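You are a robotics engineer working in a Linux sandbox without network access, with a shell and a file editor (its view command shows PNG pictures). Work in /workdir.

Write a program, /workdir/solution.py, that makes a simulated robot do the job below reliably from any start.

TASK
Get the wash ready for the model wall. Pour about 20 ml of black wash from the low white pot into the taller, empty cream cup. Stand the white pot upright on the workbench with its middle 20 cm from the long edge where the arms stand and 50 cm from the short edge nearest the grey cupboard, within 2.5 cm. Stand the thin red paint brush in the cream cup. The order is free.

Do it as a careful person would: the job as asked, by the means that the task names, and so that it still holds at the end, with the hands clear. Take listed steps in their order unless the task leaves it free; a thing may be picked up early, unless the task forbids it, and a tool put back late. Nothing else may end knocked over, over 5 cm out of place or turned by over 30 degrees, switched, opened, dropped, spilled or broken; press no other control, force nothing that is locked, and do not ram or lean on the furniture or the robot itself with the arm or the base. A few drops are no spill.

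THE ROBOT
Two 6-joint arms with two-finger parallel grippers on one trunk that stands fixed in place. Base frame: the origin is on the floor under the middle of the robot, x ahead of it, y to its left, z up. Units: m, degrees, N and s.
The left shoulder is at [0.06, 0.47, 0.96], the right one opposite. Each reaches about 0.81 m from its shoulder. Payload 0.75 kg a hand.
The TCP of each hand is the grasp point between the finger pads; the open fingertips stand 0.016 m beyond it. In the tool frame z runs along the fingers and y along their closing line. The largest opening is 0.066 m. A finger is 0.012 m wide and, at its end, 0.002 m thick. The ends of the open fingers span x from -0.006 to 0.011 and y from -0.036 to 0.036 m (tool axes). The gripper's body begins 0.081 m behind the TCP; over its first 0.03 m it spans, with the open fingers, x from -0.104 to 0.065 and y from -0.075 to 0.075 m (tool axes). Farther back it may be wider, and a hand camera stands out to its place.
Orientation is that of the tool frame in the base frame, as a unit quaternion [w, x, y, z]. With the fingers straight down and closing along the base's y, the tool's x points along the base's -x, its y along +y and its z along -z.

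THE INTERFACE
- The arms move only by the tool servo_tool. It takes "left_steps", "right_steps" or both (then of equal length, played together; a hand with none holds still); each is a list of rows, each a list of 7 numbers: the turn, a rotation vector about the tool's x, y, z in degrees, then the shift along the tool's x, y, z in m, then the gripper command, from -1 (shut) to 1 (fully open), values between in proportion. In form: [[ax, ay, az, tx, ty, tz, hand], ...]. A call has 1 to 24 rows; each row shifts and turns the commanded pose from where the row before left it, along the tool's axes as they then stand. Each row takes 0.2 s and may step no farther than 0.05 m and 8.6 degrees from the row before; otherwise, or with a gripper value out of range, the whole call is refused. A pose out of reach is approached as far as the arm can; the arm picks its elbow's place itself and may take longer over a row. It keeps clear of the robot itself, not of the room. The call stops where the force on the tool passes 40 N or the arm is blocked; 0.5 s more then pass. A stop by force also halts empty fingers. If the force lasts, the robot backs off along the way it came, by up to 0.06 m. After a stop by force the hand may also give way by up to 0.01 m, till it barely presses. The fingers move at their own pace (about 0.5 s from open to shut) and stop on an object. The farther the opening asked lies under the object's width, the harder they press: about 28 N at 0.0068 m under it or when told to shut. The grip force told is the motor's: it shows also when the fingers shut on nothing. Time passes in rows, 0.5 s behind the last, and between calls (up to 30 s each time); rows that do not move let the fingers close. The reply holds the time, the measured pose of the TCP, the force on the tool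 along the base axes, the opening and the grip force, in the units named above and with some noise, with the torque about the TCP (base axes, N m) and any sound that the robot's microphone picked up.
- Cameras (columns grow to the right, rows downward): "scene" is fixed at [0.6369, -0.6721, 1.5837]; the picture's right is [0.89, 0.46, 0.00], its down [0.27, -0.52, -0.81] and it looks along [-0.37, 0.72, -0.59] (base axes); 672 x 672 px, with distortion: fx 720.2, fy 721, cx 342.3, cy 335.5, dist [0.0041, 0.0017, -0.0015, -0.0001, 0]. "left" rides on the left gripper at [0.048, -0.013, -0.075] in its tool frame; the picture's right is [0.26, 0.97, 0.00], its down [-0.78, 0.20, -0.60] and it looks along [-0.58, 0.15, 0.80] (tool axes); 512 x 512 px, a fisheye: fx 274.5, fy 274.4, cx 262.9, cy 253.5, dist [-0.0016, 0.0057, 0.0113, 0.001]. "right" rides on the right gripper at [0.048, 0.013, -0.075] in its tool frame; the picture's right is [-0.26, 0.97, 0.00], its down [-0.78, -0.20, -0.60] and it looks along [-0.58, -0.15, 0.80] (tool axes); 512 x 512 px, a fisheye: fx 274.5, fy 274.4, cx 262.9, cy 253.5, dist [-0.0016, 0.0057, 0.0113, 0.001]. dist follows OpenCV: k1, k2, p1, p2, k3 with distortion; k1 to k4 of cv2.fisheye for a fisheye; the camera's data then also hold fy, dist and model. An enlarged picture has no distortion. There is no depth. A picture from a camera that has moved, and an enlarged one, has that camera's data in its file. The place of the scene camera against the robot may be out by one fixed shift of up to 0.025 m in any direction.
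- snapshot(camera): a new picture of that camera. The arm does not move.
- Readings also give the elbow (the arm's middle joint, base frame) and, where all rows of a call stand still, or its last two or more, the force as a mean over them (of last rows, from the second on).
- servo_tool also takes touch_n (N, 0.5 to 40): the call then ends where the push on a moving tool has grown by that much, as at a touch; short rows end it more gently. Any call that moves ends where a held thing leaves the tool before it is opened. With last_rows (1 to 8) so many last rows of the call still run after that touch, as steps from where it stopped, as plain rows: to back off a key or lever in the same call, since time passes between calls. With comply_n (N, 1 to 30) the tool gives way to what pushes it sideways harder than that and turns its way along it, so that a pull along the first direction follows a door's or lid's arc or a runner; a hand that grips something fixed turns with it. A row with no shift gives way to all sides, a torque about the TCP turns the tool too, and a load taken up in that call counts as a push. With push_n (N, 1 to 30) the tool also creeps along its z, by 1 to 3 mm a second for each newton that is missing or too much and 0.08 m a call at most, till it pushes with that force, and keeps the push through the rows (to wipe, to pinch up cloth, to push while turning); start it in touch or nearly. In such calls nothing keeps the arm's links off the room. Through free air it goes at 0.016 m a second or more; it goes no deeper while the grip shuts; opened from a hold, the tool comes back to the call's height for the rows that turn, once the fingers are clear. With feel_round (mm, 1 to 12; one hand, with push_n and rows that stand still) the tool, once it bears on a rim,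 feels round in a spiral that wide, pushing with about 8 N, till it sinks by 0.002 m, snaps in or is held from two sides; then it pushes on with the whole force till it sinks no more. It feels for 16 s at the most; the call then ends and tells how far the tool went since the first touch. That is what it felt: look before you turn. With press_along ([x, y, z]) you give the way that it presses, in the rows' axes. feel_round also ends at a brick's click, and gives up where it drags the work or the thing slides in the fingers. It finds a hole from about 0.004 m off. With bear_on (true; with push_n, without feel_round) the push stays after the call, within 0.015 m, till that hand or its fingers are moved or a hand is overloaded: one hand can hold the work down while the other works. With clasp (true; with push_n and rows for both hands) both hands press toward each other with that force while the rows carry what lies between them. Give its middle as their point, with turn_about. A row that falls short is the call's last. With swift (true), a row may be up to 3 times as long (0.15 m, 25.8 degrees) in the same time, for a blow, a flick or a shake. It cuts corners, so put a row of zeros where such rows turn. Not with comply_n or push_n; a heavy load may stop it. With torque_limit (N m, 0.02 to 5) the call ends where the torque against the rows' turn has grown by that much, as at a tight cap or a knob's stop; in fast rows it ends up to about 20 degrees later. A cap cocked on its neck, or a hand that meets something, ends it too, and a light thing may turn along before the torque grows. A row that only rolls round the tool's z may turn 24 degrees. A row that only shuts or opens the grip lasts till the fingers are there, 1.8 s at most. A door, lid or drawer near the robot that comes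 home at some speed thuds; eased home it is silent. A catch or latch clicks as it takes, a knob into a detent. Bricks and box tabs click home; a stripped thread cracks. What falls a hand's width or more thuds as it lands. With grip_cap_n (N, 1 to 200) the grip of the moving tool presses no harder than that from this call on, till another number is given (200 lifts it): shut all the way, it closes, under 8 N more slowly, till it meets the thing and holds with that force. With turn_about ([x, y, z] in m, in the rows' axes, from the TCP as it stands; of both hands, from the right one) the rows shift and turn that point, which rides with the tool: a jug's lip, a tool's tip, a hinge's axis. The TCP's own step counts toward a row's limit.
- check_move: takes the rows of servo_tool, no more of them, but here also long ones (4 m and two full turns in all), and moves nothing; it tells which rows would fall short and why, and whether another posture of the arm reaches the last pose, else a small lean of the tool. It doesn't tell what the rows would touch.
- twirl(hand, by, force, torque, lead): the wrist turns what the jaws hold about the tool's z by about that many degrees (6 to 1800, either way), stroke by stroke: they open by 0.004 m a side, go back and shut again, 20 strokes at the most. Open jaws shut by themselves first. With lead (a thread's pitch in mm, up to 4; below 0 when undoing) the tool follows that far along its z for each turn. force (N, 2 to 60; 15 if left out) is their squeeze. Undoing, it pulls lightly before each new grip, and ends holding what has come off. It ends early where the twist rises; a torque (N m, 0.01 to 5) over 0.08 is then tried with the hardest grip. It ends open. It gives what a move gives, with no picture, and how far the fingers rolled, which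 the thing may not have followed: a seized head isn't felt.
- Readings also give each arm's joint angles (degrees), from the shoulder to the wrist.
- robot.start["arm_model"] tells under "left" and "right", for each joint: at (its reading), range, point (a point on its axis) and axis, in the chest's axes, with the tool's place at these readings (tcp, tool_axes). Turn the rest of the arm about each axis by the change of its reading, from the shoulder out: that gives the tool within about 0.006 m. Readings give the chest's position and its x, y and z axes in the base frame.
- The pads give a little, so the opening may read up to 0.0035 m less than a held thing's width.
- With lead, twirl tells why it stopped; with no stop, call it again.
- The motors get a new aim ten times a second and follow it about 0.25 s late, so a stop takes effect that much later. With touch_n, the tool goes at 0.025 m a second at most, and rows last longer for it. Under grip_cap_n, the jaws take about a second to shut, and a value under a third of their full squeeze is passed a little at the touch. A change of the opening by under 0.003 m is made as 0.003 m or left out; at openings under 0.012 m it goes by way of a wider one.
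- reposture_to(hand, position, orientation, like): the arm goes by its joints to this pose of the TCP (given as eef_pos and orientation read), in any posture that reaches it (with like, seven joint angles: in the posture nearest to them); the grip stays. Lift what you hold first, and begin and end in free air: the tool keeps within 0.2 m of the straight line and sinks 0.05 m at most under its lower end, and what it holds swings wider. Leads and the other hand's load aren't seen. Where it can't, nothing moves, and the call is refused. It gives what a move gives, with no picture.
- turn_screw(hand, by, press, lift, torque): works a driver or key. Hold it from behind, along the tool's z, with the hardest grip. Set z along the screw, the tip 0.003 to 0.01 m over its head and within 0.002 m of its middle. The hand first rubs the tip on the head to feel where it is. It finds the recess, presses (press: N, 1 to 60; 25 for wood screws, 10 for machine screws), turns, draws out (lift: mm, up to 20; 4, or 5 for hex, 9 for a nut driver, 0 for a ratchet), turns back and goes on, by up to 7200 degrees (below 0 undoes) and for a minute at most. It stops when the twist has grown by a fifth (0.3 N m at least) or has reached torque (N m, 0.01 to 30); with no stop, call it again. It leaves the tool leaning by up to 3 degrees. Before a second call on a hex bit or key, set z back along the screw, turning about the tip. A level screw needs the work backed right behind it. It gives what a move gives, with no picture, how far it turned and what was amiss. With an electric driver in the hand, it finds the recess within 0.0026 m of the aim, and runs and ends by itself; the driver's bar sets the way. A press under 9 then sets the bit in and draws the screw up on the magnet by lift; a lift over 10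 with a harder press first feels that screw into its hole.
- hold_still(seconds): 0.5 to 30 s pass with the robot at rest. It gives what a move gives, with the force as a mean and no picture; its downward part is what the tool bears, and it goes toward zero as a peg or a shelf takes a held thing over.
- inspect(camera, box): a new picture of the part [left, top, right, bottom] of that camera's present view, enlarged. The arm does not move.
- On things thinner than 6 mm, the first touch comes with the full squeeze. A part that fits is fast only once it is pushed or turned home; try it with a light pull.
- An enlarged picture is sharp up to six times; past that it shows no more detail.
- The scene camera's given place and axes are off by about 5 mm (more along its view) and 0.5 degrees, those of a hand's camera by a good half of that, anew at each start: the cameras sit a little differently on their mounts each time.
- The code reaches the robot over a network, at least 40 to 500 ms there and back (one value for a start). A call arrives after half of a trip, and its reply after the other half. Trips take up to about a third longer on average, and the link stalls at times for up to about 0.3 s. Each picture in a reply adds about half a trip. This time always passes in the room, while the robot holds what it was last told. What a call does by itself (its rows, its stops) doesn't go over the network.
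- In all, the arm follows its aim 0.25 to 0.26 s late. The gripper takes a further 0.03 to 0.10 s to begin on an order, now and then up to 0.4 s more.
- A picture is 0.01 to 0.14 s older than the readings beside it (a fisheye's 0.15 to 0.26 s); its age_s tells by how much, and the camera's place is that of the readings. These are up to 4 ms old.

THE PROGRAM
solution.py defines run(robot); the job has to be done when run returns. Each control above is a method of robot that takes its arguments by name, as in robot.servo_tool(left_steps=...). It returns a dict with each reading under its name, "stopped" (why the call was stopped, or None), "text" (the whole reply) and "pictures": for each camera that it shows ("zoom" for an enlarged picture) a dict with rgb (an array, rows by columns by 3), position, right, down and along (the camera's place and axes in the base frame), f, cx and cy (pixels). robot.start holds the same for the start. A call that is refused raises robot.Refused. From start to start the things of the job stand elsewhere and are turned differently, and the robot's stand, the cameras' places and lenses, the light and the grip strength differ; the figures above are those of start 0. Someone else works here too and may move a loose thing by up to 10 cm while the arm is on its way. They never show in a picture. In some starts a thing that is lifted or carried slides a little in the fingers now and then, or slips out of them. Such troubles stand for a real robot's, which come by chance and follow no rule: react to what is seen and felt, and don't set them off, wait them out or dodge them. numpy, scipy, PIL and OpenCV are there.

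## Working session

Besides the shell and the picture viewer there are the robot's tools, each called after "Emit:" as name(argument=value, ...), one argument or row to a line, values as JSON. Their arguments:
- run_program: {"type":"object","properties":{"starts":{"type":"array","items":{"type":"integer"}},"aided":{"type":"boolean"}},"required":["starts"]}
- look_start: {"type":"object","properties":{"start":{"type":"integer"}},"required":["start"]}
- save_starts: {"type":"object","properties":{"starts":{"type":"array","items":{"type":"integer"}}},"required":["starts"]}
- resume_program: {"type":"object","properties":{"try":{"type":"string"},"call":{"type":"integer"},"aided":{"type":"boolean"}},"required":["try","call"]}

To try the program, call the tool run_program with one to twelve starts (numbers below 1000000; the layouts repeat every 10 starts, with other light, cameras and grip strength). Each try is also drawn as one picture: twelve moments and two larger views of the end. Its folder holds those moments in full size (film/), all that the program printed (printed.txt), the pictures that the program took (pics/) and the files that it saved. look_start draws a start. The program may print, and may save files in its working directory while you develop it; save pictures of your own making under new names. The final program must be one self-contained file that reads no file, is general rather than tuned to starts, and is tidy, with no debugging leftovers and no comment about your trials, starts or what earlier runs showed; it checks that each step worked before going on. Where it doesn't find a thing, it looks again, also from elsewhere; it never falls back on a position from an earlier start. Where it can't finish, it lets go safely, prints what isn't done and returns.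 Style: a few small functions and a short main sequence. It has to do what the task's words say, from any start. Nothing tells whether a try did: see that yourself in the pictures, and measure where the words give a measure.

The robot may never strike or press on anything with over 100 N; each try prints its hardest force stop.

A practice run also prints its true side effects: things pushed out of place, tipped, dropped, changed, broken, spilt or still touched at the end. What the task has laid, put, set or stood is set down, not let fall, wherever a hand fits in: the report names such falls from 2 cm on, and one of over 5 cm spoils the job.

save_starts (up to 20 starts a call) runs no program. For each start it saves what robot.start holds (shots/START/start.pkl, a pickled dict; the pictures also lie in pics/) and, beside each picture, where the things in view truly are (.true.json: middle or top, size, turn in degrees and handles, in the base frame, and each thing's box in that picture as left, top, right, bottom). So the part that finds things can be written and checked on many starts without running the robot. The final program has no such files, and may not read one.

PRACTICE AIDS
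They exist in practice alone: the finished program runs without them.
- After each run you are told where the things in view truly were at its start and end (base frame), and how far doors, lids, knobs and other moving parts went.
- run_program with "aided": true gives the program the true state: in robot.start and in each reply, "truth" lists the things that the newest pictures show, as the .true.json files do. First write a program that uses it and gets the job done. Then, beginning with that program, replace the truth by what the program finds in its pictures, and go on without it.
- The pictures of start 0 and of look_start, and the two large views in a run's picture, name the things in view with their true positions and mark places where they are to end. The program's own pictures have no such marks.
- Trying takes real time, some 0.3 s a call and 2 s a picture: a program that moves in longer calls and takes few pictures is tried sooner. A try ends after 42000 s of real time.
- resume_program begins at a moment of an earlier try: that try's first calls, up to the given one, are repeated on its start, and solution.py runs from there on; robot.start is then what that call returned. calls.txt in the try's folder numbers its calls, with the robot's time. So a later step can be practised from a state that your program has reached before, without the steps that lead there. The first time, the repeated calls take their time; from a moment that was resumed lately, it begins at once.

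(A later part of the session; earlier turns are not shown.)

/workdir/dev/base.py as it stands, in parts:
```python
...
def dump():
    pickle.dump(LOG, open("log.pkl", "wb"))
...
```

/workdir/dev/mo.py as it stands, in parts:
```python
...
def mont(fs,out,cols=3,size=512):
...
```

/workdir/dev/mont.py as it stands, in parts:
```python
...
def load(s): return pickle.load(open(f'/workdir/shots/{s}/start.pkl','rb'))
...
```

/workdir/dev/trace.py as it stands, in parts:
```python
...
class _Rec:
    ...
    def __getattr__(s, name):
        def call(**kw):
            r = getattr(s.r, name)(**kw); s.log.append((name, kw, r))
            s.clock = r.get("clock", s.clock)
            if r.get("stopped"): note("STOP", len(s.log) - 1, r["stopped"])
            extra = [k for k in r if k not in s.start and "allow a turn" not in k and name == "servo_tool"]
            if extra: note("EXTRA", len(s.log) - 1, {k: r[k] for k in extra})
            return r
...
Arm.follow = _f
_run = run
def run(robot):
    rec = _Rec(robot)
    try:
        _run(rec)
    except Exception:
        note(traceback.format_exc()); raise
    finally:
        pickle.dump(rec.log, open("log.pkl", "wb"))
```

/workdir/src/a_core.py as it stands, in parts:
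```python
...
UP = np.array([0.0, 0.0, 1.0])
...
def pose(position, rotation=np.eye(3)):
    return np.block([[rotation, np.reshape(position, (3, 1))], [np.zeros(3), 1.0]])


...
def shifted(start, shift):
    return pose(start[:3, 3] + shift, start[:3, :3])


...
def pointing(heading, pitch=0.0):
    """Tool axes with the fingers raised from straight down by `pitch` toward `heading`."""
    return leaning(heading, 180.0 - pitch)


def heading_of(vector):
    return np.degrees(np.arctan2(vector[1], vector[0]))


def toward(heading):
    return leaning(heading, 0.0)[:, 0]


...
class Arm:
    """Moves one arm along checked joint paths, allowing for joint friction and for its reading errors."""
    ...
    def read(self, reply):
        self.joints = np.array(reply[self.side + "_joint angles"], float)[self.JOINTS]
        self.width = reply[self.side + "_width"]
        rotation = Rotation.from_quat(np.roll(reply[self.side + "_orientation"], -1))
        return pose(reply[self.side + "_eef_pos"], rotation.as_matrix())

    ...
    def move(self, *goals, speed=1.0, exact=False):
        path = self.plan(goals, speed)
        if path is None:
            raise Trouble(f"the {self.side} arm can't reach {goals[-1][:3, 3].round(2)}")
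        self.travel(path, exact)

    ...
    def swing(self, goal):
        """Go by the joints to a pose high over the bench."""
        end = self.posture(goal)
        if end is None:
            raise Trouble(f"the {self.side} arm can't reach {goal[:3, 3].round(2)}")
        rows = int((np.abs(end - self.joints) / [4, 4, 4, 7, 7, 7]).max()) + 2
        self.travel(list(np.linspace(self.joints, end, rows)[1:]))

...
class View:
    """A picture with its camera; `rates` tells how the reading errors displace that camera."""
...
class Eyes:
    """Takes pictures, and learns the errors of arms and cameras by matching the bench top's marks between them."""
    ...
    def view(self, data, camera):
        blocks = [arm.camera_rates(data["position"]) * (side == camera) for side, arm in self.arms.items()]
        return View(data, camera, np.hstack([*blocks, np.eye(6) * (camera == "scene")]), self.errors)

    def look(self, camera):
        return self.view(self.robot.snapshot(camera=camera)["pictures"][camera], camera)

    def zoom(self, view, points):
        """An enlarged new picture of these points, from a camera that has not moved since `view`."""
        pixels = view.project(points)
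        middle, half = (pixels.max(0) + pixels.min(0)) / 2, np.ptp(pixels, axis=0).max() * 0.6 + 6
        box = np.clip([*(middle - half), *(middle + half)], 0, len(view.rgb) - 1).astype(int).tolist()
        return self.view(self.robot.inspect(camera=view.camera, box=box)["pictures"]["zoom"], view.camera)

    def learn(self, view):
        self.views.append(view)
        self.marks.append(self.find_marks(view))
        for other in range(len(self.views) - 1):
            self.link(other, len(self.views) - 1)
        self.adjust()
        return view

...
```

```bash
cd /workdir && cat dev/mo.py && P=runs/010_start4/pics && python3 dev/mo.py 4 400 $P/000_scene.png $P/016_left.png $P/022_left.png $P/035_left.png $P/040_zoom.png $P/042_left.png $P/043_zoom.png $P/046_left.png $P/051_right.png $P/061_right.png $P/071_right.png $P/073_left.png
```

```text
import sys,cv2,numpy as np
def mont(fs,out,cols=3,size=512):
    ims=[]
    for f in fs:
        im=cv2.imread(f) if isinstance(f,str) else f
        im=cv2.resize(im,(size,size),interpolation=cv2.INTER_AREA)
        if isinstance(f,str): cv2.putText(im,f.split('/')[-1][:-4],(5,18),0,.55,(0,255,255),1)
        ims.append(im)
    while len(ims)%cols: ims.append(np.zeros_like(ims[0]))
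    cv2.imwrite(out,np.vstack([np.hstack(ims[i:i+cols]) for i in range(0,len(ims),cols)]))
if __name__=='__main__':
    mont(sys.argv[3:],'/workdir/dev/v.png',int(sys.argv[1]),int(sys.argv[2]))
```

View /workdir/dev/v.png

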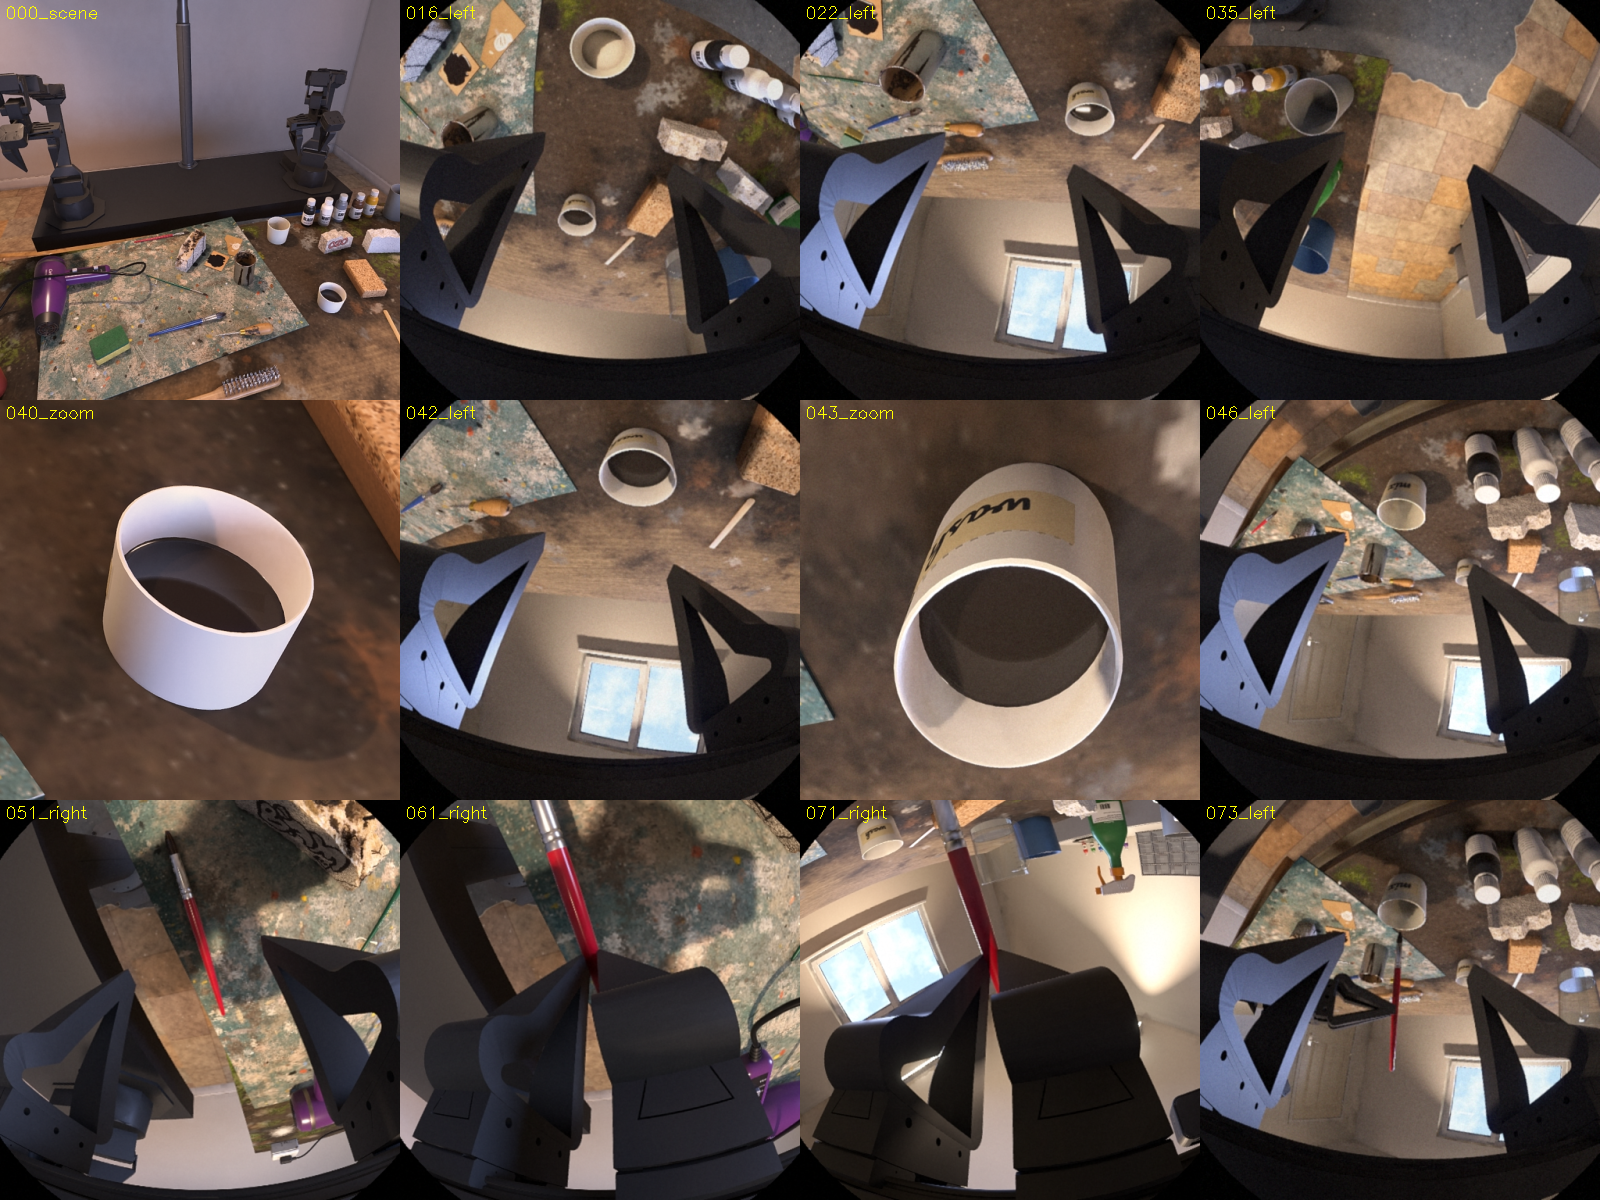

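```bash
cd /workdir && ls runs/ runs/008*/pics | tr '\n' ' ' | sed 's/[0-9]*_[a-z]*.json//g'; python3 - <<'E'
import pickle
s=pickle.load(open('shots/0/start.pkl','rb'))
print(s['arm_model']['left']['range'], s['arm_model']['right']['range'])
import json,glob
for i in range(10):
    T={}
    for f in glob.glob(f'shots/{i}/pics/*.true.json'):
        t=json.load(open(f)); t=t if isinstance(t,list) else t['things']
        T.update({x['name']:x for x in t})
    g=lambda n:T[n].get('centre',T[n].get('top'))[:2] if n in T else None
    print(i,g('wash pot'),g('mixing cup'),g('red paint brush'),T.get('red paint brush',{}).get('yaw'),[ (n,g(n)) for n in T if 'bench' in n])
E
```

```text
runs/: 002_start0 003_start1 003_start19 003_start4 004_start4 005_start4 006_start4 007_start4 008_start4 009_start4 010_start12 010_start4  runs/008_start4/pics:  100_scene.png  108_left.png  109_zoom.png  112_left.png  113_zoom.png  115_left.png  116_zoom.png  118_left.png  120_zoom.png  125_zoom.png  126_zoom.png [[-175.0, 175.0], [-104.0, 70.0], [0.0, 0.0], [2.0, 178.0], [-175.0, 175.0], [-105.0, 126.0], [-175.0, 175.0]] [[-175.0, 175.0], [-104.0, 70.0], [0.0, 0.0], [2.0, 178.0], [-175.0, 175.0], [-105.0, 126.0], [-175.0, 175.0]]
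0 [0.532, 0.222] [0.386, 0.222] [0.359, -0.132] 91.0 [('workbench', [0.75, -0.09])]
1 [0.632, 0.251] [0.411, 0.202] [0.359, -0.132] 91.0 [('workbench', [0.75, -0.09])]
2 [0.645, 0.276] [0.448, 0.172] [0.359, -0.132] 91.0 [('workbench', [0.75, -0.09])]
3 [0.693, 0.221] [0.342, 0.175] [0.309, -0.182] 91.0 [('workbench', [0.7, -0.14])]
4 [0.655, 0.2] [0.391, 0.174] [0.309, -0.182] 91.0 [('workbench', [0.7, -0.14])]
5 [0.493, 0.172] [0.352, 0.097] [0.309, -0.232] 91.0 [('workbench', [0.7, -0.19])]
6 [0.682, 0.235] [0.411, 0.177] [0.359, -0.182] 91.0 [('workbench', [0.75, -0.14])]
7 [0.665, 0.197] [0.384, 0.125] [0.309, -0.182] 91.0 [('workbench', [0.7, -0.14])]
8 [0.622, 0.187] [0.412, 0.217] [0.359, -0.182] 91.0 [('workbench', [0.75, -0.14])]
9 [0.633, 0.138] [0.399, 0.13] [0.359, -0.232] 91.0 [('workbench', [0.75, -0.19])]
```

```bash
cd /workdir && ls runs/007*/pics/*.png runs/006*/pics/*.png runs/005*/pics/*.png | sed 's/runs.//; s/_start4.pics//' | tr '\n' ' '
```

```text
005/000_left.png 005/000_right.png 005/000_scene.png 005/001_zoom.png 005/006_left.png 005/009_left.png 005/011_zoom.png 005/015_left.png 005/016_zoom.png 005/021_left.png 005/022_zoom.png 005/033_left.png 005/034_zoom.png 005/040_left.png 005/041_zoom.png 005/045_left.png 005/046_zoom.png 005/050_left.png 005/051_zoom.png 005/055_left.png 005/056_zoom.png 005/060_left.png 005/061_zoom.png 005/065_left.png 005/066_zoom.png 005/070_left.png 005/071_zoom.png 005/089_zoom.png 005/091_zoom.png 005/093_left.png 005/094_zoom.png 006/000_left.png 006/000_right.png 006/000_scene.png 006/001_zoom.png 006/012_left.png 006/013_zoom.png 006/015_zoom.png 006/020_zoom.png 006/030_left.png 006/031_zoom.png 006/033_zoom.png 006/038_zoom.png 006/048_left.png 006/049_zoom.png 006/051_zoom.png 006/056_zoom.png 006/066_left.png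 006/067_zoom.png 006/069_zoom.png 006/074_zoom.png 006/084_left.png 006/085_zoom.png 006/087_zoom.png 006/092_left.png 006/093_zoom.png 006/104_left.png 006/105_zoom.png 006/110_left.png 006/111_zoom.png 006/115_left.png 006/116_zoom.png 006/119_left.png 006/121_zoom.png 006/124_left.png 006/125_zoom.png 006/129_left.png 006/131_left.png 006/137_zoom.png 006/146_zoom.png 006/147_zoom.png 006/149_left.png 007/099_scene.png 007/109_left.png 007/110_zoom.png 007/112_left.png 007/113_zoom.png 007/116_left.png 007/117_zoom.png 007/119_left.png 007/120_zoom.png 007/126_zoom.png 007/127_zoom.png 
```

```bash
cd /workdir && P=runs/006_start4/pics; Q=runs/008_start4/pics; python3 dev/mo.py 4 400 $P/084_left.png $P/092_left.png $P/104_left.png $P/110_left.png $Q/108_left.png $Q/112_left.png $Q/113_zoom.png $Q/126_zoom.png
```

```text
(no output)
```

View /workdir/dev/v.png

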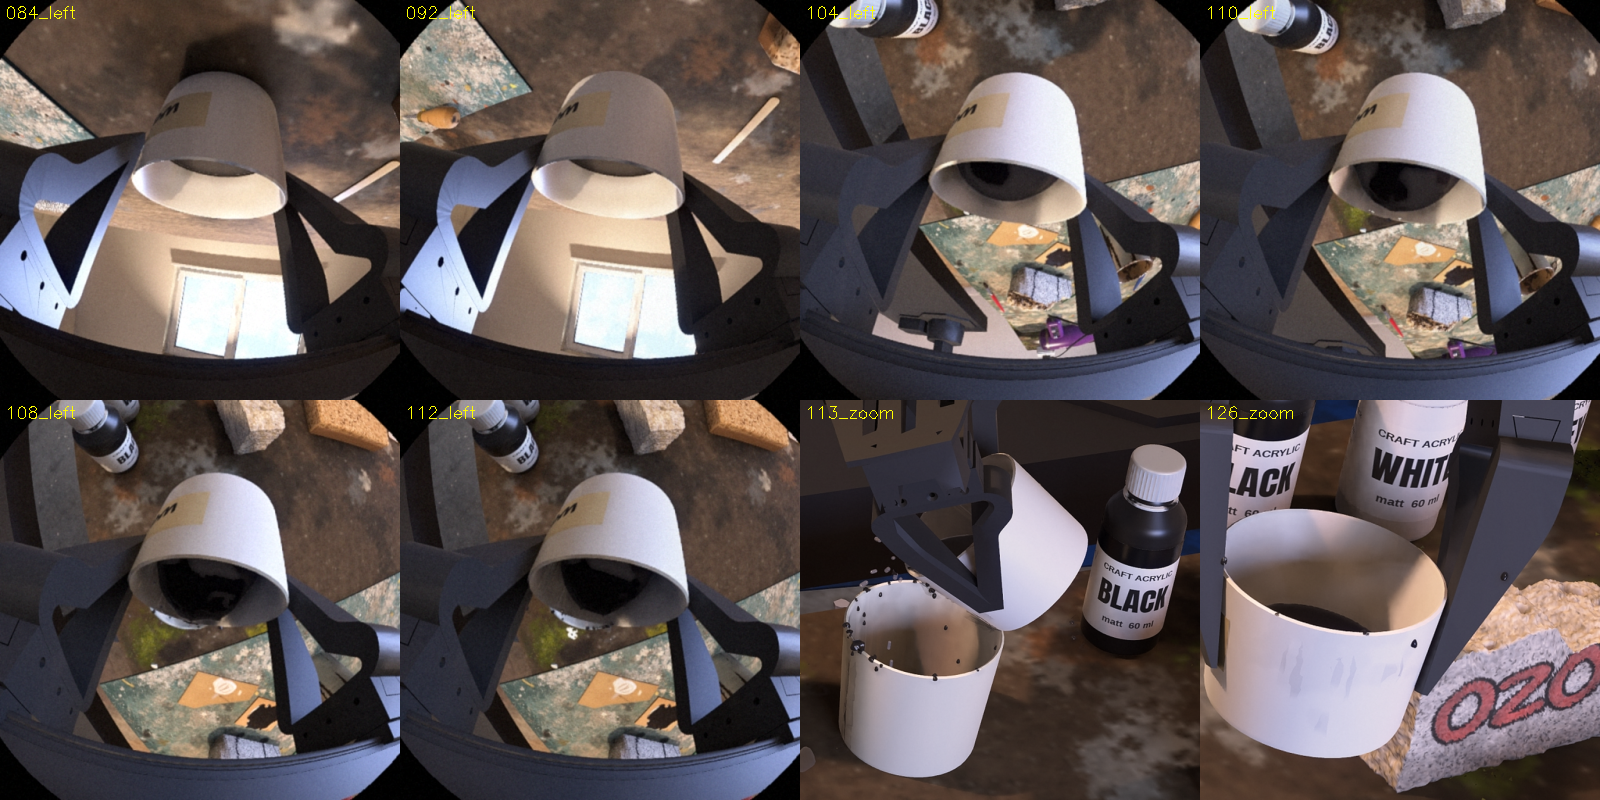

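```bash
cd /workdir && python3 - <<'E'
s=open('dev/trace.py').read()
s=s.replace('''_run = run
''','''_VIEWS = []
_view = Eyes.view
def _v(self, data, camera):
    v = _view(self, data, camera); v.index = len(self.robot.log) - 1
    v.tool = self.arms[camera].tool if camera in self.arms else None
    _VIEWS.append(v)
    return v
Eyes.view = _v
_run = run
''').replace('''        pickle.dump(rec.log, open("log.pkl", "wb"))''','''        pickle.dump(rec.log, open("log.pkl", "wb"))
        pickle.dump([{k: x for k, x in v.__dict__.items() if k not in ("rgb", "rates")} for v in _VIEWS], open("views.pkl", "wb"))''')
s=s.replace('''            extra = [k for k in r if k not in s.start and "allow a turn" not in k and name == "servo_tool"]
''','''            extra = [k for k in r if k not in s.start and "allow a turn" not in k and "mean force" not in k and "stopped in" not in k and name == "servo_tool"]
''')
open('dev/trace.py','w').write(s)
E
cat > dev/off.py <<'E'
import pickle,glob,os,sys,numpy as np,cv2
np.set_printoptions(suppress=True,precision=4,linewidth=200)
for _f in sorted(glob.glob('/workdir/src/*.py')): exec(compile(open(_f).read(),_f,'exec'))
sys.path.insert(0,'/workdir/dev')
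from mo import mont
def things(T):
    return {t['name']:t for t in (T if isinstance(T,list) else T['things'])}
def load(run):
    d=glob.glob(f'/workdir/runs/{run}')[0]
    log=pickle.load(open(d+'/log.pkl','rb')); out=[]
    for x in pickle.load(open(d+'/views.pkl','rb')):
        v=View.__new__(View); v.__dict__.update(x); P=log[v.index][2]['pictures']
        v.zoomed='zoom' in P
        v.rgb=(P['zoom'] if v.zoomed else P[v.camera])['rgb']; out.append(v)
    return out,(things(log[0][2]['truth']) if 'truth' in log[0][2] else None),log
class Fake:
    class Refused(Exception): pass
    def __init__(s,log): s.log=log; s.i=0; s.start=log[0][2]
    def __getattr__(s,n):
        def c(**k):
            s.i+=1; assert s.log[s.i][0]==n,(s.i,n,s.log[s.i][0]); return s.log[s.i][2]
        return c
def show(ims,cols=4,size=400): mont([np.ascontiguousarray(i[...,::-1]) if i.ndim==3 else cv2.cvtColor(i,cv2.COLOR_GRAY2BGR) for i in ims],'/workdir/dev/v.png',cols,size)
E
cat > dev/exp_survey.py <<'E'


SURVEY = [(0.45, 0.20, 1.08, 0, 0), (0.45, 0.20, 1.06, -100, 0), (0.56, 0.18, 1.06, -30, 35), (0.45, 0.20, 1.06, 90, 0),
          (0.36, 0.24, 1.10, 0, 15), (0.26, 0.30, 1.10, 0, 15), (0.42, 0.35, 1.14, 0, 0), (0.42, 0.50, 1.15, 0, 0), (0.40, 0.63, 1.15, 0, 15), (0.38, 0.74, 1.15, 0, 15), (0.36, 0.85, 1.15, 0, 15), (0.33, 0.56, 1.15, 0, 0)]
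def run(robot):
    left, right = Arm(robot, "left"), Arm(robot, "right")
    eyes = Eyes(robot, left, right)
    for camera in ("scene", "left", "right"):
        eyes.learn(eyes.view(robot.start["pictures"][camera], camera))
    for x, y, z, h, p in [(0.42, -0.22, 1.08, 0, 0), (0.42, -0.22, 1.06, 90, 0), (0.48, -0.18, 1.06, 20, 40), (0.36, -0.20, 1.06, -90, 0)]:
        right.swing(pose([x, y, z], pointing(h, p))); eyes.learn(eyes.look("right"))
    right.swing(pose([0.25, -0.42, 1.13], pointing(0)))
    for x, y, z, h, p in SURVEY:
        left.swing(pose([x, y, z], pointing(h, p))); eyes.learn(eyes.look("left"))
    T = robot.start['truth']; T = {t['name']: t for t in (T if isinstance(T, list) else T['things'])}
    pot, cup, b = (np.array(T[n]['centre']) for n in ('wash pot', 'mixing cup', 'red paint brush'))
    cube = np.array(list(product((-.03, .03), repeat=3)))
    s = eyes.look("scene"); eyes.zoom(s, pot + cube)
    h = heading_of(pot - left.shoulder)
    left.swing(pose(pot - 0.02 * toward(h) + 0.12 * UP, pointing(h, 40)))
    v = eyes.learn(eyes.look("left")); eyes.zoom(v, pot + cube * .8)
    for back, up in ((.035, .05), (.04, .0125)):
        left.move(pose(pot - back * toward(h) + up * UP, pointing(h, 35)), speed=.4, exact=True); eyes.look("left")
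    left.move(pose(pot - 0.05 * toward(h) + 0.14 * UP, pointing(h, 35)))
    h = heading_of(cup - left.shoulder)
    left.swing(pose(cup - 0.02 * toward(h) + 0.15 * UP, pointing(h, 20)))
    v = eyes.learn(eyes.look("left")); eyes.zoom(v, cup + cube)
    g = pose([b[0], b[1] - .022, .863 + .016], pointing(-89))
    right.swing(shifted(g, .15 * UP)); right.move(shifted(g, .08 * UP + [0, .04, 0])); eyes.learn(eyes.look("right"))
    right.move(shifted(g, .03 * UP), speed=.4, exact=True); eyes.look("right")
E
cat src/a_core.py dev/exp_survey.py dev/trace.py > solution.py
```

```text
(no output)
```

Emit:
run_program(
  starts=[20,21,22,23,25,26,27,28,29],
  aided=true,
)

```text
start 20: the program ran to its end; ended at 120 s after 55 calls; force stops 0; side effects: none; picture: runs/011_start20/film.png
truly, at the start (base frame, m): wash pot middle [0.532, 0.222, 0.883], turned 133.0 degrees; mixing cup middle [0.386, 0.222, 0.89], turned -102.0 degrees; workbench top [0.75, -0.09, 0.86], turned 90.0 degrees; red paint brush middle [0.359, -0.132, 0.867], turned 91.0 degrees; lid middle [0.4, 0.35, 0.953], turned 65.0 degrees; lid middle [0.408, 0.408, 0.953], turned 77.0 degrees; black paint bottle middle [0.4, 0.35, 0.909], turned 65.0 degrees; lid middle [0.4, 0.466, 0.953], turned 89.0 degrees; white paint bottle middle [0.408, 0.408, 0.909], turned 77.0 degrees; grey paint bottle middle [0.4, 0.466, 0.909], turned 89.0 degrees; lid middle [0.408, 0.524, 0.953], turned 101.0 degrees; dryer speed switch middle [0.487, -0.376, 0.91], slid to 0.0 (shut 0.0, open 0.02); small model wall middle [0.52, 0.38, 0.889], turned -84.0 degrees; dryer heat switch middle [0.481, -0.324, 0.902], slid to 0.01 (shut 0.0, open 0.02); hair dryer middle [0.537, -0.369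, 0.9], turned 6.0 degrees; umber paint bottle middle [0.408, 0.524, 0.909], turned 101.0 degrees
truly, at the end (base frame, m): wash pot middle [0.532, 0.222, 0.883], turned 133.0 degrees; mixing cup middle [0.386, 0.222, 0.89], turned -102.0 degrees; workbench top [0.75, -0.09, 0.86], turned 90.0 degrees; red paint brush middle [0.359, -0.132, 0.867], turned 91.0 degrees; model wall middle [0.456, -0.05, 0.895], turned 137.0 degrees; lid middle [0.4, 0.35, 0.953], turned 65.0 degrees; cracked wall end middle [0.503, -0.095, 0.88], turned 137.0 degrees; black paint bottle middle [0.4, 0.35, 0.909], turned 65.0 degrees; lid middle [0.408, 0.408, 0.953], turned 77.0 degrees; foam offcut middle [0.38, 0.132, 0.861], turned 140.0 degrees; dryer heat switch middle [0.481, -0.324, 0.902], slid to 0.01 (shut 0.0, open 0.02); craft mat middle [0.562, -0.154, 0.861], turned 90.0 degrees; green paint brush middle [0.56, -0.119, 0.866], turned 54.0 degrees; square palette middle [0.498, 0.012, 0.864], turned 90.0 degrees; white paint bottle middle [0.408, 0.408, 0.909], turned 77.0 degrees; long palette middle [0.443, 0.084, 0.864], turned 90.0 degrees
truly, parts that move: dryer speed switch slides from 0 (shut) to 20 (open) mm: 0 at the start, 0 to 0 on the way, 0 at the end; dryer heat switch slides from 0 (shut) to 20 (open) mm: 10 at the start, 10 to 10 on the way, 10 at the end; water spray bottle trigger turns from 0 (shut) to 20 (open) degrees: -0 at the start, -0 to -0 on the way, -0 at the end

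start 21: the program ran to its end; ended at 123 s after 55 calls; force stops 0; side effects: none; picture: runs/011_start21/film.png
truly, at the start (base frame, m): wash pot middle [0.632, 0.251, 0.883], turned -136.0 degrees; mixing cup middle [0.411, 0.202, 0.89], turned 54.0 degrees; workbench top [0.75, -0.09, 0.86], turned 90.0 degrees; red paint brush middle [0.359, -0.132, 0.867], turned 91.0 degrees; lid middle [0.4, 0.35, 0.953], turned 65.0 degrees; black paint bottle middle [0.4, 0.35, 0.909], turned 65.0 degrees; lid middle [0.408, 0.408, 0.953], turned 77.0 degrees; dryer speed switch middle [0.487, -0.376, 0.91], slid to 0.0 (shut 0.0, open 0.02); white paint bottle middle [0.408, 0.408, 0.909], turned 77.0 degrees; lid middle [0.4, 0.466, 0.953], turned 89.0 degrees; long palette middle [0.443, 0.084, 0.864], turned 90.0 degrees; dryer heat switch middle [0.481, -0.324, 0.902], slid to 0.01 (shut 0.0, open 0.02); hair dryer middle [0.537, -0.369, 0.9], turned 6.0 degrees; grey paint bottle middle [0.4, 0.466, 0.909], turned 89.0 degrees; small model wall middle [0.52, 0.38, 0.889], turned -84.0 degrees; lid middle [0.408, 0.524, 0.953], turned 101.0 degrees
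truly, at the end (base frame, m): wash pot middle [0.632, 0.251, 0.883], turned -136.0 degrees; mixing cup middle [0.411, 0.202, 0.89], turned 54.0 degrees; workbench top [0.75, -0.09, 0.86], turned 90.0 degrees; red paint brush middle [0.359, -0.132, 0.867], turned 91.0 degrees; model wall middle [0.456, -0.05, 0.895], turned 137.0 degrees; lid middle [0.4, 0.35, 0.953], turned 65.0 degrees; cracked wall end middle [0.503, -0.095, 0.88], turned 137.0 degrees; black paint bottle middle [0.4, 0.35, 0.909], turned 65.0 degrees; foam offcut middle [0.38, 0.132, 0.861], turned 140.0 degrees; lid middle [0.408, 0.408, 0.953], turned 77.0 degrees; craft mat middle [0.562, -0.154, 0.861], turned 90.0 degrees; dryer heat switch middle [0.481, -0.324, 0.902], slid to 0.01 (shut 0.0, open 0.02); green paint brush middle [0.56, -0.119, 0.866], turned 54.0 degrees; square palette middle [0.498, 0.012, 0.864], turned 90.0 degrees; long palette middle [0.443, 0.084, 0.864], turned 90.0 degrees; white paint bottle middle [0.408, 0.408, 0.909], turned 77.0 degrees
truly, parts that move: dryer speed switch slides from 0 (shut) to 20 (open) mm: 0 at the start, 0 to 0 on the way, 0 at the end; dryer heat switch slides from 0 (shut) to 20 (open) mm: 10 at the start, 10 to 10 on the way, 10 at the end; water spray bottle trigger turns from 0 (shut) to 20 (open) degrees: -0 at the start, -0 to -0 on the way, -0 at the end

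start 22: the program ran to its end; ended at 134 s after 56 calls; force stops 0; side effects: none; picture: runs/011_start22/film.png
truly, at the start (base frame, m): wash pot middle [0.645, 0.276, 0.883], turned 95.0 degrees; mixing cup middle [0.448, 0.172, 0.89], turned -75.0 degrees; workbench top [0.75, -0.09, 0.86], turned 90.0 degrees; red paint brush middle [0.359, -0.132, 0.867], turned 91.0 degrees; lid middle [0.4, 0.35, 0.953], turned 65.0 degrees; lid middle [0.408, 0.408, 0.953], turned 77.0 degrees; black paint bottle middle [0.4, 0.35, 0.909], turned 65.0 degrees; lid middle [0.4, 0.466, 0.953], turned 89.0 degrees; white paint bottle middle [0.408, 0.408, 0.909], turned 77.0 degrees; grey paint bottle middle [0.4, 0.466, 0.909], turned 89.0 degrees; lid middle [0.408, 0.524, 0.953], turned 101.0 degrees; dryer speed switch middle [0.487, -0.376, 0.91], slid to 0.0 (shut 0.0, open 0.02); dryer heat switch middle [0.481, -0.324, 0.902], slid to 0.01 (shut 0.0, open 0.02); hair dryer middle [0.537, -0.369, 0.9], turned 6.0 degrees; small model wall middle [0.52, 0.38, 0.889], turned -84.0 degrees; umber paint bottle middle [0.408, 0.524, 0.909], turned 101.0 degrees
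truly, at the end (base frame, m): wash pot middle [0.645, 0.276, 0.883], turned 95.0 degrees; mixing cup middle [0.448, 0.172, 0.89], turned -75.0 degrees; workbench top [0.75, -0.09, 0.86], turned 90.0 degrees; red paint brush middle [0.359, -0.132, 0.867], turned 91.0 degrees; model wall middle [0.456, -0.05, 0.895], turned 137.0 degrees; cracked wall end middle [0.503, -0.095, 0.88], turned 137.0 degrees; foam offcut middle [0.38, 0.132, 0.861], turned 140.0 degrees; lid middle [0.4, 0.35, 0.953], turned 65.0 degrees; dryer heat switch middle [0.481, -0.324, 0.902], slid to 0.01 (shut 0.0, open 0.02); craft mat middle [0.562, -0.154, 0.861], turned 90.0 degrees; long palette middle [0.443, 0.084, 0.864], turned 90.0 degrees; green paint brush middle [0.56, -0.119, 0.866], turned 54.0 degrees; square palette middle [0.498, 0.012, 0.864], turned 90.0 degrees; black paint bottle middle [0.4, 0.35, 0.909], turned 65.0 degrees; rinse tin middle [0.578, 0.065, 0.901], turned 90.0 degrees; lid middle [0.408, 0.408, 0.953], turned 77.0 degrees
truly, parts that move: dryer speed switch slides from 0 (shut) to 20 (open) mm: 0 at the start, 0 to 0 on the way, 0 at the end; dryer heat switch slides from 0 (shut) to 20 (open) mm: 10 at the start, 10 to 10 on the way, 10 at the end; water spray bottle trigger turns from 0 (shut) to 20 (open) degrees: -0 at the start, -0 to -0 on the way, -0 at the end

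start 23: the program ran to its end; ended at 120 s after 56 calls; force stops 0; side effects: none; picture: runs/011_start23/film.png
truly, at the start (base frame, m): wash pot middle [0.693, 0.221, 0.883], turned -21.0 degrees; mixing cup middle [0.342, 0.175, 0.89], turned -173.0 degrees; workbench top [0.7, -0.14, 0.86], turned 90.0 degrees; red paint brush middle [0.309, -0.182, 0.867], turned 91.0 degrees; lid middle [0.35, 0.3, 0.953], turned 65.0 degrees; lid middle [0.358, 0.358, 0.953], turned 77.0 degrees; lid middle [0.35, 0.416, 0.953], turned 89.0 degrees; black paint bottle middle [0.35, 0.3, 0.909], turned 65.0 degrees; white paint bottle middle [0.358, 0.358, 0.909], turned 77.0 degrees; lid middle [0.358, 0.474, 0.953], turned 101.0 degrees; grey paint bottle middle [0.35, 0.416, 0.909], turned 89.0 degrees; dryer speed switch middle [0.437, -0.426, 0.91], slid to 0.0 (shut 0.0, open 0.02); small model wall middle [0.47, 0.33, 0.889], turned -84.0 degrees; dryer heat switch middle [0.431, -0.374, 0.902], slid to 0.01 (shut 0.0, open 0.02); umber paint bottle middle [0.358, 0.474, 0.909], turned 101.0 degrees; lid middle [0.35, 0.532, 0.953], turned 113.0 degrees
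truly, at the end (base frame, m): wash pot middle [0.693, 0.221, 0.883], turned -21.0 degrees; mixing cup middle [0.342, 0.175, 0.89], turned -173.0 degrees; workbench top [0.7, -0.14, 0.86], turned 90.0 degrees; red paint brush middle [0.331, -0.115, 0.867], turned 81.0 degrees; lid middle [0.35, 0.3, 0.953], turned 65.0 degrees; model wall middle [0.406, -0.1, 0.895], turned 137.0 degrees; cracked wall end middle [0.453, -0.145, 0.88], turned 137.0 degrees; black paint bottle middle [0.35, 0.3, 0.909], turned 65.0 degrees; lid middle [0.358, 0.358, 0.953], turned 77.0 degrees; craft mat middle [0.512, -0.204, 0.861], turned 90.0 degrees; dryer heat switch middle [0.431, -0.374, 0.902], slid to 0.01 (shut 0.0, open 0.02); foam offcut middle [0.33, 0.082, 0.861], turned 140.0 degrees; green paint brush middle [0.51, -0.169, 0.866], turned 54.0 degrees; white paint bottle middle [0.358, 0.358, 0.909], turned 77.0 degrees; square palette middle [0.448, -0.038, 0.864], turned 90.0 degrees; lid middle [0.35, 0.416, 0.953], turned 89.0 degrees
truly, parts that move: dryer speed switch slides from 0 (shut) to 20 (open) mm: 0 at the start, 0 to 0 on the way, 0 at the end; dryer heat switch slides from 0 (shut) to 20 (open) mm: 10 at the start, 10 to 10 on the way, 10 at the end; water spray bottle trigger turns from 0 (shut) to 20 (open) degrees: -0 at the start, -0 to -0 on the way, -0 at the end

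start 25: the program ran to its end; ended at 117 s after 57 calls; force stops 0; side effects: none; picture: runs/011_start25/film.png
truly, at the start (base frame, m): wash pot middle [0.493, 0.172, 0.883], turned 98.0 degrees; mixing cup middle [0.352, 0.097, 0.89], turned -19.0 degrees; workbench top [0.7, -0.19, 0.86], turned 90.0 degrees; red paint brush middle [0.309, -0.232, 0.867], turned 91.0 degrees; lid middle [0.35, 0.25, 0.953], turned 65.0 degrees; lid middle [0.358, 0.308, 0.953], turned 77.0 degrees; black paint bottle middle [0.35, 0.25, 0.909], turned 65.0 degrees; model wall middle [0.406, -0.15, 0.895], turned 137.0 degrees; long palette middle [0.393, -0.016, 0.864], turned 90.0 degrees; white paint bottle middle [0.358, 0.308, 0.909], turned 77.0 degrees; lid middle [0.35, 0.366, 0.953], turned 89.0 degrees; square palette middle [0.448, -0.088, 0.864], turned 90.0 degrees; cracked wall end middle [0.453, -0.195, 0.88], turned 137.0 degrees; grey paint bottle middle [0.35, 0.366, 0.909], turned 89.0 degrees; rinse tin middle [0.528, -0.035, 0.901], turned 90.0 degrees; lid middle [0.358, 0.424, 0.953], turned 101.0 degrees
truly, at the end (base frame, m): wash pot middle [0.493, 0.172, 0.883], turned 98.0 degrees; mixing cup middle [0.352, 0.097, 0.89], turned -19.0 degrees; workbench top [0.7, -0.19, 0.86], turned 90.0 degrees; red paint brush middle [0.309, -0.232, 0.867], turned 91.0 degrees; model wall middle [0.406, -0.15, 0.895], turned 137.0 degrees; cracked wall end middle [0.453, -0.195, 0.88], turned 137.0 degrees; lid middle [0.35, 0.25, 0.953], turned 65.0 degrees; black paint bottle middle [0.35, 0.25, 0.909], turned 65.0 degrees; foam offcut middle [0.33, 0.032, 0.861], turned 140.0 degrees; craft mat middle [0.512, -0.254, 0.861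], turned 90.0 degrees; lid middle [0.358, 0.308, 0.953], turned 77.0 degrees; green paint brush middle [0.51, -0.219, 0.866], turned 54.0 degrees; square palette middle [0.448, -0.088, 0.864], turned 90.0 degrees; long palette middle [0.393, -0.016, 0.864], turned 90.0 degrees; white paint bottle middle [0.358, 0.308, 0.909], turned 77.0 degrees; small model wall middle [0.463, 0.287, 0.889], turned -84.0 degrees
truly, parts that move: dryer heat switch slides from 0 (shut) to 20 (open) mm: 10 at the start, 10 to 10 on the way, 10 at the end; dryer speed switch slides from 0 (shut) to 20 (open) mm: 0 at the start, 0 to 0 on the way, 0 at the end; water spray bottle trigger turns from 0 (shut) to 20 (open) degrees: -0 at the start, -0 to -0 on the way, -0 at the end

start 26: the program ran to its end; ended at 110 s after 58 calls; force stops 0; side effects: none; picture: runs/011_start26/film.png
truly, at the start (base frame, m): wash pot middle [0.682, 0.235, 0.883], turned 115.0 degrees; mixing cup middle [0.411, 0.177, 0.89], turned 26.0 degrees; workbench top [0.75, -0.14, 0.86], turned 90.0 degrees; red paint brush middle [0.359, -0.182, 0.867], turned 91.0 degrees; lid middle [0.4, 0.3, 0.953], turned 65.0 degrees; lid middle [0.408, 0.358, 0.953], turned 77.0 degrees; black paint bottle middle [0.4, 0.3, 0.909], turned 65.0 degrees; lid middle [0.4, 0.416, 0.953], turned 89.0 degrees; white paint bottle middle [0.408, 0.358, 0.909], turned 77.0 degrees; dryer speed switch middle [0.487, -0.426, 0.91], slid to 0.0 (shut 0.0, open 0.02); grey paint bottle middle [0.4, 0.416, 0.909], turned 89.0 degrees; dryer heat switch middle [0.481, -0.374, 0.902], slid to 0.01 (shut 0.0, open 0.02); lid middle [0.408, 0.474, 0.953], turned 101.0 degrees; hair dryer middle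 [0.537, -0.419, 0.9], turned 6.0 degrees; small model wall middle [0.52, 0.33, 0.889], turned -84.0 degrees; long palette middle [0.443, 0.034, 0.864], turned 90.0 degrees
truly, at the end (base frame, m): wash pot middle [0.682, 0.235, 0.883], turned 115.0 degrees; mixing cup middle [0.411, 0.177, 0.89], turned 26.0 degrees; workbench top [0.75, -0.14, 0.86], turned 90.0 degrees; red paint brush middle [0.359, -0.182, 0.867], turned 91.0 degrees; model wall middle [0.456, -0.1, 0.895], turned 137.0 degrees; lid middle [0.4, 0.3, 0.953], turned 65.0 degrees; cracked wall end middle [0.503, -0.145, 0.88], turned 137.0 degrees; black paint bottle middle [0.4, 0.3, 0.909], turned 65.0 degrees; lid middle [0.408, 0.358, 0.953], turned 77.0 degrees; craft mat middle [0.562, -0.204, 0.861], turned 90.0 degrees; dryer heat switch middle [0.481, -0.374, 0.902], slid to 0.01 (shut 0.0, open 0.02); green paint brush middle [0.56, -0.169, 0.866], turned 54.0 degrees; square palette middle [0.498, -0.038, 0.864], turned 90.0 degrees; foam offcut middle [0.38, 0.082, 0.861], turned 140.0 degrees; white paint bottle middle [0.408, 0.358, 0.909], turned 77.0 degrees; lid middle [0.4, 0.416, 0.953], turned 89.0 degrees
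truly, parts that move: dryer speed switch slides from 0 (shut) to 20 (open) mm: 0 at the start, 0 to 0 on the way, 0 at the end; dryer heat switch slides from 0 (shut) to 20 (open) mm: 10 at the start, 10 to 10 on the way, 10 at the end; water spray bottle trigger turns from 0 (shut) to 20 (open) degrees: -0 at the start, -0 to -0 on the way, -0 at the end

start 27: the program ran to its end; ended at 118 s after 56 calls; force stops 0; side effects: none; picture: runs/011_start27/film.png
truly, at the start (base frame, m): wash pot middle [0.665, 0.197, 0.883], turned 14.0 degrees; mixing cup middle [0.384, 0.125, 0.89], turned 167.0 degrees; workbench top [0.7, -0.14, 0.86], turned 90.0 degrees; red paint brush middle [0.309, -0.182, 0.867], turned 91.0 degrees; lid middle [0.35, 0.3, 0.953], turned 65.0 degrees; lid middle [0.358, 0.358, 0.953], turned 77.0 degrees; black paint bottle middle [0.35, 0.3, 0.909], turned 65.0 degrees; dryer speed switch middle [0.437, -0.426, 0.91], slid to 0.0 (shut 0.0, open 0.02); white paint bottle middle [0.358, 0.358, 0.909], turned 77.0 degrees; lid middle [0.35, 0.416, 0.953], turned 89.0 degrees; foam offcut middle [0.33, 0.082, 0.861], turned 140.0 degrees; dryer heat switch middle [0.431, -0.374, 0.902], slid to 0.01 (shut 0.0, open 0.02); hair dryer middle [0.487, -0.419, 0.9], turned 6.0 degrees; grey paint bottle middle [0.35, 0.416, 0.909], turned 89.0 degrees; long palette middle [0.393, 0.034, 0.864], turned 90.0 degrees; small model wall middle [0.47, 0.33, 0.889], turned -84.0 degrees
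truly, at the end (base frame, m): wash pot middle [0.665, 0.197, 0.883], turned 14.0 degrees; mixing cup middle [0.384, 0.125, 0.89], turned 167.0 degrees; workbench top [0.7, -0.14, 0.86], turned 90.0 degrees; red paint brush middle [0.316, -0.11, 0.867], turned 88.0 degrees; model wall middle [0.406, -0.1, 0.895], turned 137.0 degrees; cracked wall end middle [0.453, -0.145, 0.88], turned 137.0 degrees; lid middle [0.35, 0.3, 0.953], turned 65.0 degrees; foam offcut middle [0.33, 0.082, 0.861], turned 140.0 degrees; dryer heat switch middle [0.431, -0.374, 0.902], slid to 0.01 (shut 0.0, open 0.02); craft mat middle [0.512, -0.204, 0.861], turned 90.0 degrees; black paint bottle middle [0.35, 0.3, 0.909], turned 65.0 degrees; long palette middle [0.393, 0.034, 0.864], turned 90.0 degrees; green paint brush middle [0.51, -0.169, 0.866], turned 54.0 degrees; square palette middle [0.448, -0.038, 0.864], turned 90.0 degrees; lid middle [0.358, 0.358, 0.953], turned 77.0 degrees; rinse tin middle [0.528, 0.015, 0.901], turned 90.0 degrees
truly, parts that move: dryer speed switch slides from 0 (shut) to 20 (open) mm: 0 at the start, 0 to 0 on the way, 0 at the end; dryer heat switch slides from 0 (shut) to 20 (open) mm: 10 at the start, 10 to 10 on the way, 10 at the end; water spray bottle trigger turns from 0 (shut) to 20 (open) degrees: -0 at the start, -0 to -0 on the way, -0 at the end

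start 28: the program ran to its end; ended at 120 s after 59 calls; force stops 0; side effects: none; picture: runs/011_start28/film.png
truly, at the start (base frame, m): wash pot middle [0.622, 0.187, 0.883], turned -21.0 degrees; mixing cup middle [0.412, 0.217, 0.89], turned 106.0 degrees; red paint brush middle [0.359, -0.182, 0.867], turned 91.0 degrees; lid middle [0.4, 0.3, 0.953], turned 65.0 degrees; lid middle [0.408, 0.358, 0.953], turned 77.0 degrees; black paint bottle middle [0.4, 0.3, 0.909], turned 65.0 degrees; lid middle [0.4, 0.416, 0.953], turned 89.0 degrees; white paint bottle middle [0.408, 0.358, 0.909], turned 77.0 degrees; dryer speed switch middle [0.487, -0.426, 0.91], slid to 0.0 (shut 0.0, open 0.02); grey paint bottle middle [0.4, 0.416, 0.909], turned 89.0 degrees; dryer heat switch middle [0.481, -0.374, 0.902], slid to 0.01 (shut 0.0, open 0.02); lid middle [0.408, 0.474, 0.953], turned 101.0 degrees; hair dryer middle [0.537, -0.419, 0.9], turned 6.0 degrees; small model wall middle [0.52, 0.33, 0.889], turned -84.0 degrees; long palette middle [0.443, 0.034, 0.864], turned 90.0 degrees; umber paint bottle middle [0.408, 0.474, 0.909], turned 101.0 degrees
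truly, at the end (base frame, m): wash pot middle [0.622, 0.187, 0.883], turned -21.0 degrees; mixing cup middle [0.412, 0.217, 0.89], turned 106.0 degrees; workbench top [0.75, -0.14, 0.86], turned 90.0 degrees; red paint brush middle [0.377, -0.241, 0.867], turned 86.0 degrees; lid middle [0.4, 0.3, 0.953], turned 65.0 degrees; model wall middle [0.456, -0.1, 0.895], turned 137.0 degrees; lid middle [0.408, 0.358, 0.953], turned 77.0 degrees; cracked wall end middle [0.503, -0.145, 0.88], turned 137.0 degrees; black paint bottle middle [0.4, 0.3, 0.909], turned 65.0 degrees; white paint bottle middle [0.408, 0.358, 0.909], turned 77.0 degrees; lid middle [0.4, 0.416, 0.953], turned 89.0 degrees; craft mat middle [0.562, -0.204, 0.861], turned 90.0 degrees; green paint brush middle [0.56, -0.169, 0.866], turned 54.0 degrees; dryer heat switch middle [0.481, -0.374, 0.902], slid to 0.01 (shut 0.0, open 0.02); square palette middle [0.498, -0.038, 0.864], turned 90.0 degrees; small model wall middle [0.52, 0.33, 0.889], turned -84.0 degrees
truly, parts that move: dryer speed switch slides from 0 (shut) to 20 (open) mm: 0 at the start, 0 to 0 on the way, 0 at the end; dryer heat switch slides from 0 (shut) to 20 (open) mm: 10 at the start, 10 to 10 on the way, 10 at the end; water spray bottle trigger turns from 0 (shut) to 20 (open) degrees: -0 at the start, -0 to -0 on the way, -0 at the end

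start 29: the program ran to its end; ended at 129 s after 53 calls; force stops 0; side effects: none; picture: runs/011_start29/film.png
truly, at the start (base frame, m): wash pot middle [0.633, 0.138, 0.883], turned -40.0 degrees; mixing cup middle [0.399, 0.13, 0.89], turned -34.0 degrees; workbench top [0.75, -0.19, 0.86], turned 90.0 degrees; red paint brush middle [0.359, -0.232, 0.867], turned 91.0 degrees; lid middle [0.4, 0.482, 0.953], turned 113.0 degrees; brush pot middle [0.425, 0.57, 0.913], turned 90.0 degrees; model wall middle [0.456, -0.15, 0.895], turned 137.0 degrees; long palette middle [0.443, -0.016, 0.864], turned 90.0 degrees; ochre paint bottle middle [0.4, 0.482, 0.909], turned 113.0 degrees; lid middle [0.408, 0.424, 0.953], turned 101.0 degrees; square palette middle [0.498, -0.088, 0.864], turned 90.0 degrees; cracked wall end middle [0.503, -0.195, 0.88], turned 137.0 degrees; umber paint bottle middle [0.408, 0.424, 0.909], turned 101.0 degrees; lid middle [0.4, 0.366, 0.953], turned 89.0 degrees; rinse tin middle [0.578, -0.035, 0.901], turned 90.0 degrees; lid middle [0.4, 0.25, 0.953], turned 65.0 degrees
truly, at the end (base frame, m): wash pot middle [0.633, 0.138, 0.883], turned -40.0 degrees; mixing cup middle [0.399, 0.13, 0.89], turned -34.0 degrees; workbench top [0.75, -0.19, 0.86], turned 90.0 degrees; red paint brush middle [0.359, -0.232, 0.867], turned 91.0 degrees; lid middle [0.4, 0.25, 0.953], turned 65.0 degrees; model wall middle [0.456, -0.15, 0.895], turned 137.0 degrees; cracked wall end middle [0.503, -0.195, 0.88], turned 137.0 degrees; black paint bottle middle [0.4, 0.25, 0.909], turned 65.0 degrees; lid middle [0.408, 0.308, 0.953], turned 77.0 degrees; dryer heat switch middle [0.481, -0.424, 0.902], slid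 to 0.01 (shut 0.0, open 0.02); foam offcut middle [0.38, 0.032, 0.861], turned 140.0 degrees; craft mat middle [0.562, -0.254, 0.861], turned 90.0 degrees; white paint bottle middle [0.408, 0.308, 0.909], turned 77.0 degrees; green paint brush middle [0.56, -0.219, 0.866], turned 54.0 degrees; square palette middle [0.498, -0.088, 0.864], turned 90.0 degrees; lid middle [0.4, 0.366, 0.953], turned 89.0 degrees
truly, parts that move: dryer heat switch slides from 0 (shut) to 20 (open) mm: 10 at the start, 10 to 10 on the way, 10 at the end; dryer speed switch slides from 0 (shut) to 20 (open) mm: 0 at the start, 0 to 0 on the way, 0 at the end; water spray bottle trigger turns from 0 (shut) to 20 (open) degrees: -0 at the start, -0 to -0 on the way, -0 at the end
```

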